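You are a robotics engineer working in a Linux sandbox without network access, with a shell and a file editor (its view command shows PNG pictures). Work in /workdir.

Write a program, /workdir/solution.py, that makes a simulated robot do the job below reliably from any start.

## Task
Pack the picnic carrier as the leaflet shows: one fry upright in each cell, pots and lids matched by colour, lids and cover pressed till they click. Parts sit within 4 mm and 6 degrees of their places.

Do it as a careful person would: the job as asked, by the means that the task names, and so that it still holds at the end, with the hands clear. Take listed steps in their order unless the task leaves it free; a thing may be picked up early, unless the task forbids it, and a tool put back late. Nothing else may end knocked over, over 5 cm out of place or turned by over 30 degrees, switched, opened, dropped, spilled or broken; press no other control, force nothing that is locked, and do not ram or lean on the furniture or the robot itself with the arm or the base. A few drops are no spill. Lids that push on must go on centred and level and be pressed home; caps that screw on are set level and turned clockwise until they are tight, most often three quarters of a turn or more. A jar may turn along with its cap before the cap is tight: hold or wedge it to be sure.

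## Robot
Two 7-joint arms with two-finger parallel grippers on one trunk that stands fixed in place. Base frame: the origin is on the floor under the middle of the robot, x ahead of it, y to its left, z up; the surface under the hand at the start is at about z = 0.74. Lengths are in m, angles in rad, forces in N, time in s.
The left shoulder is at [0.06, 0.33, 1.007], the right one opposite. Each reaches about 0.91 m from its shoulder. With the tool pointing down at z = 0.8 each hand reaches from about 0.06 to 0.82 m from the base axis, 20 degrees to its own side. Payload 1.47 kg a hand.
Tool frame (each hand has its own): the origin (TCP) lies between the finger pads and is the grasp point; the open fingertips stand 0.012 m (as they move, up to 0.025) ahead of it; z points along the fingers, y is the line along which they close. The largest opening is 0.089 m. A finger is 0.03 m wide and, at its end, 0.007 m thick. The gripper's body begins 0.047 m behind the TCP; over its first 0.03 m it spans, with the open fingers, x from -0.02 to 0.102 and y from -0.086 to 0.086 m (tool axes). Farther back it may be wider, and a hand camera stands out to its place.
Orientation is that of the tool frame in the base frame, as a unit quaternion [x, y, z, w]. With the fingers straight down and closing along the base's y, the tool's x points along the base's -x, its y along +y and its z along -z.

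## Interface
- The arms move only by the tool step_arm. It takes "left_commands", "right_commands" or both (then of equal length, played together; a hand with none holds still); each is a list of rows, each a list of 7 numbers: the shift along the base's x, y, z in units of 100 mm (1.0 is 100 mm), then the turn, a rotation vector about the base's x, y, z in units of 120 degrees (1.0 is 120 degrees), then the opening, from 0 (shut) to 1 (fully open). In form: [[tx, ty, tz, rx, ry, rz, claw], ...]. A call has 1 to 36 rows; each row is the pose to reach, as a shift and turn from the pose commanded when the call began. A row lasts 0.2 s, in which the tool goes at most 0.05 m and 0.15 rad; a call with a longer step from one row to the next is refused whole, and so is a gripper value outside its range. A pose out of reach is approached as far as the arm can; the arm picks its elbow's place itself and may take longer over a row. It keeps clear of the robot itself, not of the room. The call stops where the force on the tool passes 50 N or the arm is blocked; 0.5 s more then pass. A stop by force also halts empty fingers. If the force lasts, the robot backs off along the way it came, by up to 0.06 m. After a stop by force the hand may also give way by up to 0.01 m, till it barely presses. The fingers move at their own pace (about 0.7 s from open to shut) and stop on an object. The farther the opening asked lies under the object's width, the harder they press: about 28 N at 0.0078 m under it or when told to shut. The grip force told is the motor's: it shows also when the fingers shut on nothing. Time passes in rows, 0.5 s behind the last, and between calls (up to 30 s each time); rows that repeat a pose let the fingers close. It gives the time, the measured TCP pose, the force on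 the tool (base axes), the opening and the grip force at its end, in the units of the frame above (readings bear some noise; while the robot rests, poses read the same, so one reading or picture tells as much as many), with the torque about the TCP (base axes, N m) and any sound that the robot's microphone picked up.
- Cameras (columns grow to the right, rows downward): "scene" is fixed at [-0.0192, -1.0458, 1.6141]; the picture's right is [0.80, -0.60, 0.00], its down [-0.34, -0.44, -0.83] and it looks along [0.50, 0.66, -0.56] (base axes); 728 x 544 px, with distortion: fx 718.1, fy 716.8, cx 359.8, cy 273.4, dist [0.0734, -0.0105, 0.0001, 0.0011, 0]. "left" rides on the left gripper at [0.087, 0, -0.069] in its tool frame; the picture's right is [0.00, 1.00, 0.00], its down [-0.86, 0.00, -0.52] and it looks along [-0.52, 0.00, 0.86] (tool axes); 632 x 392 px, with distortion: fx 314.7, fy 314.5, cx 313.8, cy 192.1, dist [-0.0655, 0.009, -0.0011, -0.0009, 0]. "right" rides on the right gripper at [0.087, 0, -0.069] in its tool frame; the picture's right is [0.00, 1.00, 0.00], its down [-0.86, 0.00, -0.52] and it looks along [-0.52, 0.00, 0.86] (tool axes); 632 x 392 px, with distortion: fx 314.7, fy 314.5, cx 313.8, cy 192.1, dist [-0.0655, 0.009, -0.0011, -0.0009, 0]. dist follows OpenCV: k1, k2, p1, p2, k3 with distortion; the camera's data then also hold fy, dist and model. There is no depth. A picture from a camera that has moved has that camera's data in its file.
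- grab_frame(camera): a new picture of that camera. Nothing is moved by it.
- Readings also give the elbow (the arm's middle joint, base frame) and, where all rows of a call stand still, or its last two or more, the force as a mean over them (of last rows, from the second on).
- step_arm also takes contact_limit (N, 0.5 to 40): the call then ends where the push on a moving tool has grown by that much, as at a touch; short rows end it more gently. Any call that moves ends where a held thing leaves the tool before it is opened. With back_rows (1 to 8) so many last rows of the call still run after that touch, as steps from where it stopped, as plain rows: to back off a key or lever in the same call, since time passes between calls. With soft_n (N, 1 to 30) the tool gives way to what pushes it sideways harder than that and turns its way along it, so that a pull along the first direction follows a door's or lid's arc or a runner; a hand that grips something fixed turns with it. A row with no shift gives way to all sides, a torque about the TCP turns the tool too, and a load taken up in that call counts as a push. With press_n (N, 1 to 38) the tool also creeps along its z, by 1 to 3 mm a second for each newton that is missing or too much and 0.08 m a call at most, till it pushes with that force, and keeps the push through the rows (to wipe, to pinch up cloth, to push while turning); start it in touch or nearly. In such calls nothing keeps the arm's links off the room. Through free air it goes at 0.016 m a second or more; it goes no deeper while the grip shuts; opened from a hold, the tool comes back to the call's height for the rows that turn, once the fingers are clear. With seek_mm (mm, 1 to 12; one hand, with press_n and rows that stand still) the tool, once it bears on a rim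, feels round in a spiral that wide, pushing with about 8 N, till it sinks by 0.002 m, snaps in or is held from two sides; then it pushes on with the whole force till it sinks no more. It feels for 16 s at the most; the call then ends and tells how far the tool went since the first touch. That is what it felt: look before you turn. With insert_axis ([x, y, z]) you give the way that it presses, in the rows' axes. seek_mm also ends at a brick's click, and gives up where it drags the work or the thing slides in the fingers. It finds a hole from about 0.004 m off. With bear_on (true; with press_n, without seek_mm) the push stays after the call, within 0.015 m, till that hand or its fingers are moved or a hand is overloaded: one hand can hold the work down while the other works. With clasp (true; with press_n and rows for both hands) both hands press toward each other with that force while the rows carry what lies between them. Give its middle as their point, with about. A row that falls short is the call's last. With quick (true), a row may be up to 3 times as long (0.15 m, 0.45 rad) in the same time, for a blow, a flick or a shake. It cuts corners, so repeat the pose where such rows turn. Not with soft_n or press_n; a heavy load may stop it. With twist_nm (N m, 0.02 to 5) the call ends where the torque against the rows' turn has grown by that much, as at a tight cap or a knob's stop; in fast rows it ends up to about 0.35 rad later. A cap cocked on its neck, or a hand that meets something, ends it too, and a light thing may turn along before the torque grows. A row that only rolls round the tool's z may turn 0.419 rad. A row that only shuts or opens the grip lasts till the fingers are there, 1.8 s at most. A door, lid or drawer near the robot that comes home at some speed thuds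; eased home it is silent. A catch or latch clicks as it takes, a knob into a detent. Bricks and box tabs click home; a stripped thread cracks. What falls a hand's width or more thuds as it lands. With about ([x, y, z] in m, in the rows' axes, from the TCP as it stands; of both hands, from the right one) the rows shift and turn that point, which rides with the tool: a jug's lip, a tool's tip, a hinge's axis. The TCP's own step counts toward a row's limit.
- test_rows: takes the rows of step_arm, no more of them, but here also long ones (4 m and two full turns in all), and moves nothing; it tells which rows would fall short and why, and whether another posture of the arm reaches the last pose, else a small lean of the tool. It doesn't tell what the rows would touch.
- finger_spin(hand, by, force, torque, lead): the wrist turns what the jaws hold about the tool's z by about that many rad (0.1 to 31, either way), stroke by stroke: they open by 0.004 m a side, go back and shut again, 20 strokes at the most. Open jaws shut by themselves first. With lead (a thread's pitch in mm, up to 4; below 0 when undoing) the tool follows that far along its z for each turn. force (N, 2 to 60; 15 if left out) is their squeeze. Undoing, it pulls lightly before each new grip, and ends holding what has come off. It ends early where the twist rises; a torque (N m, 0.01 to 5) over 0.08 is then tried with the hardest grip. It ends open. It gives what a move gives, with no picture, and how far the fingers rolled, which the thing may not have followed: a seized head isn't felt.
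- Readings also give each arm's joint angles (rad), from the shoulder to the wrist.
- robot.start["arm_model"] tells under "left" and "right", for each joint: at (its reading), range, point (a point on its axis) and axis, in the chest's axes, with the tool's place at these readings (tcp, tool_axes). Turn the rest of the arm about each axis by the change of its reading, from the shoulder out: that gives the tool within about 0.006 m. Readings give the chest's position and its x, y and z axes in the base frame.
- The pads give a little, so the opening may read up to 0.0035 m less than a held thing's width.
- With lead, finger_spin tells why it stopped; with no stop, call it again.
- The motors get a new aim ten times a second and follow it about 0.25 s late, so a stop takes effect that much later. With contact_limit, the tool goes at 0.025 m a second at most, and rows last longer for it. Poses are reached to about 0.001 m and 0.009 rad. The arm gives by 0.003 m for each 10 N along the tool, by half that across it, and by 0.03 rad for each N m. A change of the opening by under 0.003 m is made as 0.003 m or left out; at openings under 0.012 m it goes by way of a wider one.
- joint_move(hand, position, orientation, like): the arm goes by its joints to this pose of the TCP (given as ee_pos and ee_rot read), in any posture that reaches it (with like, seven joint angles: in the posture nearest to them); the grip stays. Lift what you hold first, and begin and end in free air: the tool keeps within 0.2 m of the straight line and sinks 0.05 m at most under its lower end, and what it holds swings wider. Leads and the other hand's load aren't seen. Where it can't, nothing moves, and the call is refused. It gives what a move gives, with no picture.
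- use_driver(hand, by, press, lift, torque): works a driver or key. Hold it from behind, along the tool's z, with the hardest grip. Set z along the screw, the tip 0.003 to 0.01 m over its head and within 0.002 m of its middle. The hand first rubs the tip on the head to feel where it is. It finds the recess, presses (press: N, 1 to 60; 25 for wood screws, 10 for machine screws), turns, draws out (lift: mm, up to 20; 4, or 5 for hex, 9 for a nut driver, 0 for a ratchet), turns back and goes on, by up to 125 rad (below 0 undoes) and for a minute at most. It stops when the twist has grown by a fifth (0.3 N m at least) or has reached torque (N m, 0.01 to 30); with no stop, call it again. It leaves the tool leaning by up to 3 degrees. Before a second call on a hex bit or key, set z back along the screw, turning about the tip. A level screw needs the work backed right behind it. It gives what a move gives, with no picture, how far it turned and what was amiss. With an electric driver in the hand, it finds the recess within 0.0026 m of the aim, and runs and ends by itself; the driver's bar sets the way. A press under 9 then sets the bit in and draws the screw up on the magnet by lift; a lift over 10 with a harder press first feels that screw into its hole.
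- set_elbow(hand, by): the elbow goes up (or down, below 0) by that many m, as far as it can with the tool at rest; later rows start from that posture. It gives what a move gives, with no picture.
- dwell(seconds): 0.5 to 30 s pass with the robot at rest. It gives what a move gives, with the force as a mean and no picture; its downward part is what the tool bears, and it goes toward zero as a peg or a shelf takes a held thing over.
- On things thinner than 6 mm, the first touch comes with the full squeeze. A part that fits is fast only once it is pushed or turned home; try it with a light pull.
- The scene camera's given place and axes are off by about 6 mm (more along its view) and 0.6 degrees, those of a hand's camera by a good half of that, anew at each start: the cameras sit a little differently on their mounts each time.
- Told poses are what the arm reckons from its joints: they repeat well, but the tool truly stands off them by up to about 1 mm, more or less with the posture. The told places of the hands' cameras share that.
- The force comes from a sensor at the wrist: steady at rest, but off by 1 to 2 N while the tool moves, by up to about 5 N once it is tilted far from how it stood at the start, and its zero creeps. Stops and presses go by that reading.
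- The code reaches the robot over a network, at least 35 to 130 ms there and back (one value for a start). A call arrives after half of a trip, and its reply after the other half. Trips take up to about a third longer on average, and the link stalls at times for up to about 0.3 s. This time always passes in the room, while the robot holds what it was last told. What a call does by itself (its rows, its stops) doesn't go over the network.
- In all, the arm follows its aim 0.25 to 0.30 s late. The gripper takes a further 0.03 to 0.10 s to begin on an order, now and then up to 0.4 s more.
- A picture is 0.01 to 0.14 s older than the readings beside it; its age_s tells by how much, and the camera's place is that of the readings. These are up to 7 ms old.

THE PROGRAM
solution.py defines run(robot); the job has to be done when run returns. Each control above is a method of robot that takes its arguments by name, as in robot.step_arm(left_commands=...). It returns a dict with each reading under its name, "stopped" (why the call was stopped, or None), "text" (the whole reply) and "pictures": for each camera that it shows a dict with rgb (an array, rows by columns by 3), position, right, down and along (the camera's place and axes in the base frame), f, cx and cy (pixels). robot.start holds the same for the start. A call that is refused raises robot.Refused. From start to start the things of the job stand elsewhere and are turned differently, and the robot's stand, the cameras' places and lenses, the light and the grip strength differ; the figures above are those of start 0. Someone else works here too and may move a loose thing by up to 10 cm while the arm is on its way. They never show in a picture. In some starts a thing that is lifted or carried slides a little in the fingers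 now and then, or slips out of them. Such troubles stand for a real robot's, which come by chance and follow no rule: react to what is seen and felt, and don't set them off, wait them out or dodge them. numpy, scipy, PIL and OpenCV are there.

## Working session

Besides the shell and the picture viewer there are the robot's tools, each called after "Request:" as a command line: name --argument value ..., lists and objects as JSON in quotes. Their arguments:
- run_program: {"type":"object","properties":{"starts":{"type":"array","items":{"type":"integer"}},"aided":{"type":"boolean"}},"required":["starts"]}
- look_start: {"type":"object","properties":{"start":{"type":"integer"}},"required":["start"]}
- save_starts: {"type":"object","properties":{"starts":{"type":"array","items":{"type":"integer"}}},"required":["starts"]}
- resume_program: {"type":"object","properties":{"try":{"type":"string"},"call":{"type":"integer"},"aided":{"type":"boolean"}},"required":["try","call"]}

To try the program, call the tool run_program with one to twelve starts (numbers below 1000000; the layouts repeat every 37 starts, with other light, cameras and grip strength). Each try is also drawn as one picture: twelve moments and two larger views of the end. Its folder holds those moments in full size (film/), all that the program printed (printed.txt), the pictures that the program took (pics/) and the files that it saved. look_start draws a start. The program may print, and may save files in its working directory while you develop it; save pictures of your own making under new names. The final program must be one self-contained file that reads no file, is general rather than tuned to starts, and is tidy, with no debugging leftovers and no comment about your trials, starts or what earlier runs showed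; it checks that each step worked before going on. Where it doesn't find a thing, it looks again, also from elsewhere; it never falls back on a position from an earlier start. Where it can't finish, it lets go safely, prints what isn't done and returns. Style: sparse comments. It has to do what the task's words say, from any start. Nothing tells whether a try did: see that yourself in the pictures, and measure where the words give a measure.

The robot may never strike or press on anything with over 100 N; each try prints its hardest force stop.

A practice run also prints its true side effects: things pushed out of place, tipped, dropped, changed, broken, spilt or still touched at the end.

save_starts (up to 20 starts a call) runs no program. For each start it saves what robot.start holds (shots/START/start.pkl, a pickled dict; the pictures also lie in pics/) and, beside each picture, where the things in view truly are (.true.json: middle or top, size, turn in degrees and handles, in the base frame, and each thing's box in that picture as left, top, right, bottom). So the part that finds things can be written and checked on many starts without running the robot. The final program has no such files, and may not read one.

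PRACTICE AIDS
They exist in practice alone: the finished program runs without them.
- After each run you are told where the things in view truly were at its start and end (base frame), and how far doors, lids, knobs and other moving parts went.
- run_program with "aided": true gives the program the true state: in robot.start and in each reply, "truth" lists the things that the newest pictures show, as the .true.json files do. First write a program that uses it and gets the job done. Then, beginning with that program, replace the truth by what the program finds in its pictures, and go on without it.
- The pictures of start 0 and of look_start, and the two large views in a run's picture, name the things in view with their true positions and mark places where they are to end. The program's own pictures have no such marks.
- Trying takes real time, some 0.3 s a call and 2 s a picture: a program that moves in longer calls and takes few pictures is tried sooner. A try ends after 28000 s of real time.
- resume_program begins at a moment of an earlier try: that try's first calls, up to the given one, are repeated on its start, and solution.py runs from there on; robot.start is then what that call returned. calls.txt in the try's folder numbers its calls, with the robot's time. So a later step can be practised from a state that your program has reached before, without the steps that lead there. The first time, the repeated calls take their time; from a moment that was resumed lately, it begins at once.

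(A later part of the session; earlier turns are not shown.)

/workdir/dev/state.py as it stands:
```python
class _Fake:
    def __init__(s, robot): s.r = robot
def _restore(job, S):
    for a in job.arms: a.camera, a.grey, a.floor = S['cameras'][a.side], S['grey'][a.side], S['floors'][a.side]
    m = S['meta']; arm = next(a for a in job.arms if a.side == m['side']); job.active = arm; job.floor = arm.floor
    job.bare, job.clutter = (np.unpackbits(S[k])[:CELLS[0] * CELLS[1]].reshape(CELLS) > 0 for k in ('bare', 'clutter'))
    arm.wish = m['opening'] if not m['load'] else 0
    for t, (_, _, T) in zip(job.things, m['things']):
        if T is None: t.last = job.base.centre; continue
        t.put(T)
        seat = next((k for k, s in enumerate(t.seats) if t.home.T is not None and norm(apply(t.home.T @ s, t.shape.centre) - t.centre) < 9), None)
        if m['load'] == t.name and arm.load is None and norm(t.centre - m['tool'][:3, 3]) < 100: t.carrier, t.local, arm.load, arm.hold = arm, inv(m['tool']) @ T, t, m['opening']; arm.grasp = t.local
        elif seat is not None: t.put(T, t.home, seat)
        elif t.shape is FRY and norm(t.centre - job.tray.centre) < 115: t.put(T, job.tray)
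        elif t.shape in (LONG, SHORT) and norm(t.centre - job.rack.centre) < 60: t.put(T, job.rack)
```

```bash
cd /workdir && grep -n "floor" src/*.py dev/hooks.py dev/state.py dev/cases.py dev/res.py dev/rl.py | cut -c1-60 | wc -l; cat tmp/sv.py; cat dev/build.py
```

```text
34
import sys; sys.path.insert(0,'/workdir/dev')
from rl import *
import time
for r in sorted(g for p in sys.argv[1].split(',') for g in glob.glob('/workdir/runs/%s*'%p)):
    R=Run(r); ns=sorted(R.meta); V=[R.view(n) for n in ns[:8]]; j=R.job(ns[18]); old={id(t):t.T for t in j.things}; oldf=[f.centre for f in j.fries if f.T is not None]
    for t in j.things[::-1]:
        if t is not j.base: t.put(None)
    j.bare=j.clutter=np.zeros(CELLS,bool); j.floor=np.mean([a.floor for a in j.arms])
    t0=time.time(); miss=j.find_all(V)
    out=[]
    for t in j.things:
        if t.T is None or old[id(t)] is None: continue
        d=min(norm(t.centre-o) for o in oldf) if t.shape is FRY else min(apart(t.shape,t.T,old[id(s)]) for s in j.shorts) if t.shape is SHORT else apart(t.shape,t.T,old[id(t)])
        if d>3: out.append('%s %.1f'%(t.name,d))
    print(r[-12:],'missing',[t.name for t in miss],out,'%.0fs'%(time.time()-t0),flush=True)
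import glob,sys
src=''.join(open(f).read() for f in sorted(glob.glob('/workdir/src/*.py'))).rstrip()+'\n'
open('/workdir/tmp/lib.py','w').write(src)
if __name__=='__main__':
    open('/workdir/solution.py','w').write(src+(open('/workdir/dev/hooks.py').read()+''.join('\n'+a.replace('\\n','\n') for a in sys.argv[2:])+'\n' if sys.argv[1:2]==['dev'] else ''))
```

```bash
cd /workdir && wc -l src/*.py && cat src/10_geometry.py
```

```text
  315 src/10_geometry.py
  436 src/20_vision.py
  179 src/30_arm.py
  219 src/40_plan.py
  264 src/50_scene.py
  549 src/60_job.py
 1962 total
"""Pack the picnic carrier. Lengths are in mm; poses are 4x4 matrices in the robot's base frame."""
from collections import namedtuple
from contextlib import contextmanager, suppress
from copy import copy
from functools import cache
from itertools import combinations, product

import cv2
import numpy as np
from numpy.linalg import inv, norm
from scipy.ndimage import gaussian_filter, gaussian_filter1d, maximum_filter1d
from scipy.spatial.transform import Rotation

TABLE = 740.5
SPAN = 88.9
UP = np.array([0.0, 0.0, 1.0])


class Trouble(Exception):
    """A step did not work out."""


# ---------------------------------------------------------------- geometry

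def rot(vector):
    return Rotation.from_rotvec(vector).as_matrix()


def rotvec(R):
    return Rotation.from_matrix(R[:3, :3]).as_rotvec()


def pose(x=0.0, y=0.0, z=0.0, yaw=0.0, pitch=0.0, roll=0.0):
    T = np.eye(4)
    T[:3, :3] = Rotation.from_euler("ZYX", [yaw, pitch, roll], degrees=True).as_matrix()
    T[:3, 3] = x, y, z
    return T


def apply(T, points):
    return np.asarray(points, float) @ T[:3, :3].T + T[:3, 3]


def shifted(T, x=0.0, y=0.0, z=0.0):
    T = T.copy()
    T[:3, 3] += x, y, z
    return T


def twisted(T, twist, about):
    """T shifted by twist[:3] and turned by twist[3:] about a point."""
    M = np.eye(4)
    M[:3, :3] = rot(twist[3:])
    M[:3, 3] = about + twist[:3] - M[:3, :3] @ about
    return M @ T


def angle(a, b):
    return np.degrees(np.arccos(np.clip(a @ b, -1, 1)))


def heading(T):
    return np.degrees(np.arctan2(T[1, 0], T[0, 0]))


def gap(A, B, lever=50):
    """Distance between two poses, with their turn counted at the end of a lever."""
    return norm(A[:3, 3] - B[:3, 3]) + lever * norm(rotvec(A @ inv(B)))


def block(hx, hy, z0, z1, x=0.0, y=0.0, r=0.0):
    return x, y, hx, hy, z0, z1, r


def drum(r, z0, z1, x=0.0, y=0.0):
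    return block(r, r, z0, z1, x, y, r)


def frame(hx, hy, wall, z0, z1):
    w = wall / 2
    return [b for s in (-1, 1) for b in (block(w, hy, z0, z1, x=s * (hx - w)), block(hx, w, z0, z1, y=s * (hy - w)))]


def outline(hx, hy, z, x=0.0, y=0.0, r=0.0):
    """Closed polyline of a level rectangle with rounded corners."""
    arc = np.linspace(0, np.pi / 2, 1 if r == 0 else 4 if r < 12 else 11)
    points = [(x + sx * (hx - r) + r * np.cos(a), y + sy * (hy - r) + r * np.sin(a), z)
              for k, (sx, sy) in enumerate(((1, 1), (-1, 1), (-1, -1), (1, -1))) for a in arc + k * np.pi / 2]
    return np.array(points + points[:1])


def circle(r, z, x=0.0, y=0.0):
    return outline(r, r, z, x, y, r)


def posts(hx, hy, z0, z1):
    return [np.array([(x, y, z0), (x, y, z1)]) for x in (-hx, hx) for y in (-hy, hy)]


def lathe(*profile):
    return np.vstack([circle(r, z) for r, z in profile])


def pillow(hx, hy, z0, z1, r):
    """Vertices of a box with rounded edges."""
    steps = [(r * (1 - np.sin(a)), r * (1 - np.cos(a))) for a in (0.15, 0.8, np.pi / 2)]
    return np.vstack([outline(hx - i, hy - i, z, r=r - i) for i, d in steps for z in (z0 + d, z1 - d)])


def pieces(line, step):
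    """Middles and directions of the short pieces of a polyline."""
    out = []
    for a, b in zip(line[:-1], line[1:]):
        length = norm(b - a)
        if length > 0.01:
            n = int(length / step) + 1
            out += [[*(a + (b - a) * (k + 0.5) / n), *((b - a) / length)] for k in range(n)]
    return np.array(out)


def lattice(xs, ys, zs):
    return np.array(list(product(xs, ys, zs)), float)


SIDES = np.array([(np.cos(a), np.sin(a), 0) for a in np.arange(16) * np.pi / 8 + 1e-6])
PLANES = np.vstack([SIDES, (1e-6, 0, 1), (1e-6, 0, -1)])


class Shape:
    """A rigid thing: its solids, the edges that show, and where it has which colour."""

    def __init__(self, solids, paint, lines=(), hull=None, clear=(), rests=((0, 0),), spin=180, ends=False, step=5.0):
        self.solids = [*solids, *clear]
        self.colour = next(iter(paint))
        self.paint, self.hull, self.spin, self.ends, self.step = paint, hull, spin, ends, step
        self.rests = [pose(pitch=pitch, roll=roll) for pitch, roll in rests]
        self.prisms = [np.vstack([outline(hx, hy, z, x, y, r) for z in (z0, z1)])
                       for x, y, hx, hy, z0, z1, r in self.solids]
        self.corners = np.vstack(self.prisms)
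        self.centre = (self.corners.max(0) + self.corners.min(0)) / 2
        self.half = self.corners.max(0) - self.centre
        self.radius = norm(self.corners - self.centre, axis=1).max()
        self.bounds = np.array([(prism @ PLANES.T).max(0) - 0.35 - 0.02 * solid[6]
                                for prism, solid in zip(self.prisms, self.solids)])
        self.opaque, self.members = len(solids), [(self, np.eye(4))]
        lines = [line if isinstance(line, tuple) else (line, self.colour) for line in lines]
        marks = [(pieces(np.array(line, float), max(3.0, self.radius / 16)), colour) for line, colour in lines]
        self.lines = np.vstack([np.zeros((0, 6))] + [m for m, _ in marks])
        self.line_colours = np.array([colour for m, colour in marks for _ in m], "U8")
        self.twins = [pose(yaw=a) for a in range(0, 360, spin or 15)]
        self.twins += [twisted(T, np.array([0, 0, 0, np.pi, 0, 0]), self.centre) for T in self.twins if ends]

    def hides(self, T, points, eye, clear=False):
        """Which points the shape at T hides from the eye, counting its clear parts or not."""
        out = np.zeros(len(points), bool)
        back = inv(T)
        start, ray = apply(back, points), apply(back, eye) - apply(back, points)
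        ray /= norm(ray, axis=1)[:, None]
        along = np.maximum(((self.centre - start) * ray).sum(1), 0)
        near = norm(start + ray * along[:, None] - self.centre, axis=1) < self.radius
        rate = (ray[near] @ PLANES.T)[:, None] + 1e-12
        t = (self.bounds[:None if clear else self.opaque] - (start[near] @ PLANES.T)[:, None]) / rate
        enter, leave = np.where(rate < 0, t, 0.3).max(2), np.where(rate > 0, t, 1e9).min(2)
        out[near] = (enter < leave).any(1)
        return out

    def holds(self, T, points):
        """Which points lie inside the shape at T."""
        return ((apply(inv(T), points) @ PLANES.T)[:, None] < self.bounds).all(2).any(1)

    def resting(self, T, floor):
        return shifted(T, z=floor - apply(T, self.corners)[:, 2].min())

    def set_at(self, T, x, y, floor):
        return self.resting(shifted(T, *((x, y) - apply(T, self.centre)[:2])), floor)

    def levelled(self, T):
        """T set straight on the face that the shape stands on."""
        up = T[2, :3] * (abs(T[2, :3]) > 0.17)
        return twisted(T, np.r_[0, 0, 0, np.cross(T[:3, :3] @ up / norm(up), (0, 0, 1))], apply(T, self.centre))

    def joined(self, members):
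        """This shape together with others that sit in it."""
        whole = copy(self)
        whole.members = self.members + members
        whole.paint = self.paint | {part.colour: apply(local, part.paint[part.colour])
                                    for part, local in members if part.colour != "white"}
        return whole

    def chunks(self, T):
        """Convex clouds that make up the shape at T, cut short where it slopes."""
        for prism, solid in zip(self.prisms, self.solids):
            count = 1 + int((solid[5] - solid[4]) / 8 * (0.08 < abs(T[2, 2]) < 0.995))
            low, high = np.split(prism, 2)
            for k in range(count):
                yield apply(T, np.vstack([low + (high - low) * (k + i) / count for i in (0, 1)]))


RINGS = {"white": -55, "purple": 0, "yellow": 55}
LYING = ((0, 0), (0, 90), (0, 180))


def base_shape():
    rings = [(x, 37) for x in RINGS.values()]
    solids = [block(89.8, 70.8, 0, 6), *frame(91, 72, 8, 4, 15.8), *frame(84.3, 65.3, 2, 6, 28),
              block(82, 1.4, 6, 25.5, y=9.6), block(1.4, 36, 6, 25.5, 23.6, -27), block(29, 1.4, 6, 25.5, 53, -16.5),
              drum(22, 6, 24, 53.6, -40.6), *(drum(25.6, 6, 22, x, y) for x, y in rings)]
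    lines = [outline(89.9, 70.9, 0), outline(91, 72, 15.8), outline(82.3, 63.3, 28), circle(22, 24, 53.6, -40.6),
             *((circle(25.6, 22, x, 37), colour) for colour, x in RINGS.items())]
    for s in (-1.4, 1.4):
        lines += [[(-82, 9.6 + s, 25.5), (82, 9.6 + s, 25.5)], [(23.6 + s, -63, 25.5), (23.6 + s, 8, 25.5)],
                  [(26, -16.5 + s, 25.5), (82, -16.5 + s, 25.5)]]
    paint = {"teal": pieces(outline(84, 65, 16), 16)[:, :3]}
    paint.update({colour: circle(23.5, 21, x, 37)[:-1:4] for colour, x in RINGS.items() if colour != "white"})
    return Shape(solids, paint, lines, spin=360, step=9)


def pot_shape(colour):
    profile = (19, 0), (19.8, 2), (21.3, 33), (21.9, 39), (21, 42)
    paint = lathe((19.5, 41), (19.5, 40), (17, 24), (16, 8))[::7]
    return Shape([drum(19.5, 0, 20), drum(21.4, 20, 41.5)], {colour: paint}, [circle(18.4, 42)], lathe(*profile),
                 rests=LYING, spin=0)


def lid_shape(colour):
    profile = (25.3, 0.5), (25.3, 10.5), (24.4, 12)
    return Shape([drum(25.3, 0, 11.6)], {colour: lathe((22, 11), (12, 11))[::5]}, [circle(24.4, 12)], lathe(*profile),
                 rests=LYING[:2], spin=0)


def divider_shape(half, slots, mouth):
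    lines = [[(x + s, y, mouth), (x + s, y, 25)] for x in slots for s in (-1.7, 1.7) for y in (-1.5, 1.5)]
    lines += [[(-half, y, 50), (half, y, 50)] for y in (-1.5, 1.5)]
    lines += 3 * [[(x, -1.5, z), (x, 1.5, z)] for x in (-half, half) for z in (0, 50)]
    paint = np.vstack([lattice(np.linspace(4 - half, half - 4, n), [0], zs) for n, zs in ((5, [6, 28]), (12, [49.9]))])
    return Shape([block(half, 1.5, 0, 50)], {"card": paint},
                 lines, lattice([-half, half], [-1.5, 1.5], [0, 50]), rests=((0, 90),), step=4)


BASE = base_shape()
POTS = {colour: pot_shape(colour) for colour in RINGS}
LIDS = {colour: lid_shape(colour) for colour in RINGS}
LID_FACE = Shape([drum(25.3, 0, 11.6)], {"card": None}, [circle(20, 12)])
LONG = divider_shape(47.5, (-16.5, 16.5), 48)
SHORT = divider_shape(31, (0,), 2)
DIVIDERS = LONG, SHORT
SHAKER = Shape([drum(17, 0, 66)], {"green": lathe((14, 62), (7, 65))[::6], "beige": lathe((12, 12))[::6]},
               [circle(17, 52)], lathe((16.5, 0), (17, 1), (17, 62.3), (13.5, 66)), rests=LYING, spin=0, step=4)
ICE = Shape([block(27, 10, 0, 62, r=4)], {"blue": lattice([-23, 0, 23], [-7, 7], [5, 31, 58])},
            hull=pillow(27, 10, 0, 62, 4), rests=((0, 0), (0, 90), (90, 0)), ends=True, step=4)
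HOLDER = Shape([block(50, 33.5, 0, 4), *frame(51, 34.5, 2.6, 1, 50)],
               {"red": lattice([-47, -16, 16, 47], [-31, 31], [5, 46])},
               [outline(51, 34.5, 50), outline(48.8, 32.3, 50), outline(50.6, 34.1, 1), *posts(51, 34.5, 4, 50)],
               rests=((0, 0), (0, 90), (90, 0), (0, 180)), step=6)
FRY = Shape([block(9.6, 10.2, 0, 76, r=3)], {"gold": lattice([-6, 6], [-6, 6], [5, 27, 49, 71])},
            hull=pillow(9.1, 9.3, 0.5, 75.5, 3.5), rests=((90, 0), (0, 0)), spin=90, ends=True, step=4)
# A fry seen from either end: only the faces across its x are parallel.
FRY_ENDS = [Shape(FRY.solids, {"gold": lattice([-4, 4], [-4, 4], [75])}, spin=30,
                  hull=np.array([(-x, y, z) for y, x in section for z in (50, 74)]))
            for section in (((-10.1, -5.5), (-7.3, -9.1), (7, -9.1), (10.6, -5.2), (5.5, 9.7), (-3, 9.7), (-7, 8.3)),
                            ((-10.4, -4.5), (-7.3, -9.2), (7, -9.3), (10.4, -4.5), (6.5, 8.8), (0, 9.8), (-7.1, 8)))]
HANDLE = Shape([block(38.4, 7.5, 82, 104.5, r=2)], {"teal": lattice(np.linspace(-33, 33, 8), [-4, 4], [97])},
               hull=pillow(38.4, 7.5, 82.5, 104.5, 2.5))
COVER = Shape([*HANDLE.solids, *frame(89.1, 70.1, 3.1, 0, 11.5)],
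              {"teal": np.vstack([HANDLE.paint["teal"], pieces(outline(88, 69, 6), 30)[:, :3]])},
              [outline(hx, hx - 19, z) for hx in (89.1, 86) for z in (0, 11.5)], HANDLE.hull,
              clear=[*frame(88.7, 69.7, 2.7, 0, 81.7), block(88.7, 69.7, 79, 81.7)],
              rests=((0, 0), (0, 90), (90, 0), (0, 160)))
SLOTS = 40, 0, -40
RACK = Shape([block(42, 59, 0, 6),
              *(block(42, h, 6, 17.5, y=s * y) for h, y in ((17.5, 20), (8.2, 50.8)) for s in (-1, 1))],
             {"wood": lattice([-36, 0, 36], [-53, -25, -12, 12, 25, 53], [15])},
             [outline(42, 59, 17.5), outline(42, 59, 0),
              *([(-42, y + s, 17.5), (42, y + s, 17.5)] for y in SLOTS for s in (-2.2, 2.2))], step=6)
RAILS = -75.8, -31.8, 31.8, 75.8
TRAY = Shape([block(105, 71, 0, 2), *frame(114, 80, 8, 0, 12.5), *(block(3.5, 70, 0, 12.5, x) for x in RAILS)],
             {"steel": pieces(outline(105, 71, 10), 22)[:, :3]},
             [outline(114, 80, 12.5, r=18), *([(x + s, 15, 12), (x + s, 60, 12)] for x in RAILS for s in (-2.6, 2.6))],
             step=10)
LEAFLET = Shape([block(2, 212, -3, 303, x=2)],
                {"white": np.vstack([lattice([0], np.linspace(-200, 200, 12), [10]),
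                                     lattice([0], [-204, 204], [50, 100, 150])])},
                [[(0, -212, 303), (0, -212, 0), (0, 212, 0), (0, 212, 303)]], rests=((30, 0),), spin=360, step=10)


def tip_depth(opening):
    return np.interp(opening, [0, 22, 49, 70, 89], [24.5, 25, 23, 18.5, 12])


def gripper(opening):
    """Convex pieces of the hand in its tool frame, each between two rectangles (x0, x1, y0, y1, z); fingers first."""
    h, tip = opening / 2, tip_depth(opening)
    y, z = (np.interp(opening, [0, 22, 49, 89], v) for v in ([49, 60, 69, 83], [-38, -43, -50, -70]))
    finger = [((-15, 15, h, h + 6.5, tip), (-15, 15, h, h + 6.5, tip - 8.6)),
              ((-15, 15, h, h + 12, tip - 8.6), (-15, 15, h, h + 12, tip - 38)),
              ((-15, 15, h, h + 16, tip - 38), (-11, 11, h * 0.5 + 5, y, min(z, tip - 55)))]
    finger += [tuple((x0, x1, -y1, -y0, z) for x0, x1, y0, y1, z in piece) for piece in finger]
    return finger + [((-11, 11, -y, y, min(z, -47)), (-11, 11, -y, y, z - 22)),
                     ((-24, 30, -51, 51, -47), (-37, 37, -45, 45, -150)),
                     ((-57, -30, -16, 16, -78), (-57, -30, -16, 16, -118)),
                     ((90, 100, -16, 16, -62), (72, 113, -16, 16, -82)),
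                     ((72, 113, -16, 16, -82), (30, 60, -16, 16, -150)),
                     ((-42, 42, -42, 42, -150), (-48, 48, -48, 48, -260))]


def skin(piece, spacing):
    """Points on the surface of a piece of the hand."""
    (a, b), size = np.array(piece, float), np.abs(np.diff(piece[0][:4]))[::2]
    counts = [int(s / spacing) + 2 for s in (*size, abs(a[4] - b[4]))]
    grid = lattice(*(np.linspace(0, 1, n) for n in counts))
    u, v, w = grid[((grid == 0) | (grid == 1)).any(1)].T
    x0, x1, y0, y1, z = (a + (b - a) * w[:, None]).T
    return np.c_[x0 + (x1 - x0) * u, y0 + (y1 - y0) * v, z]
```

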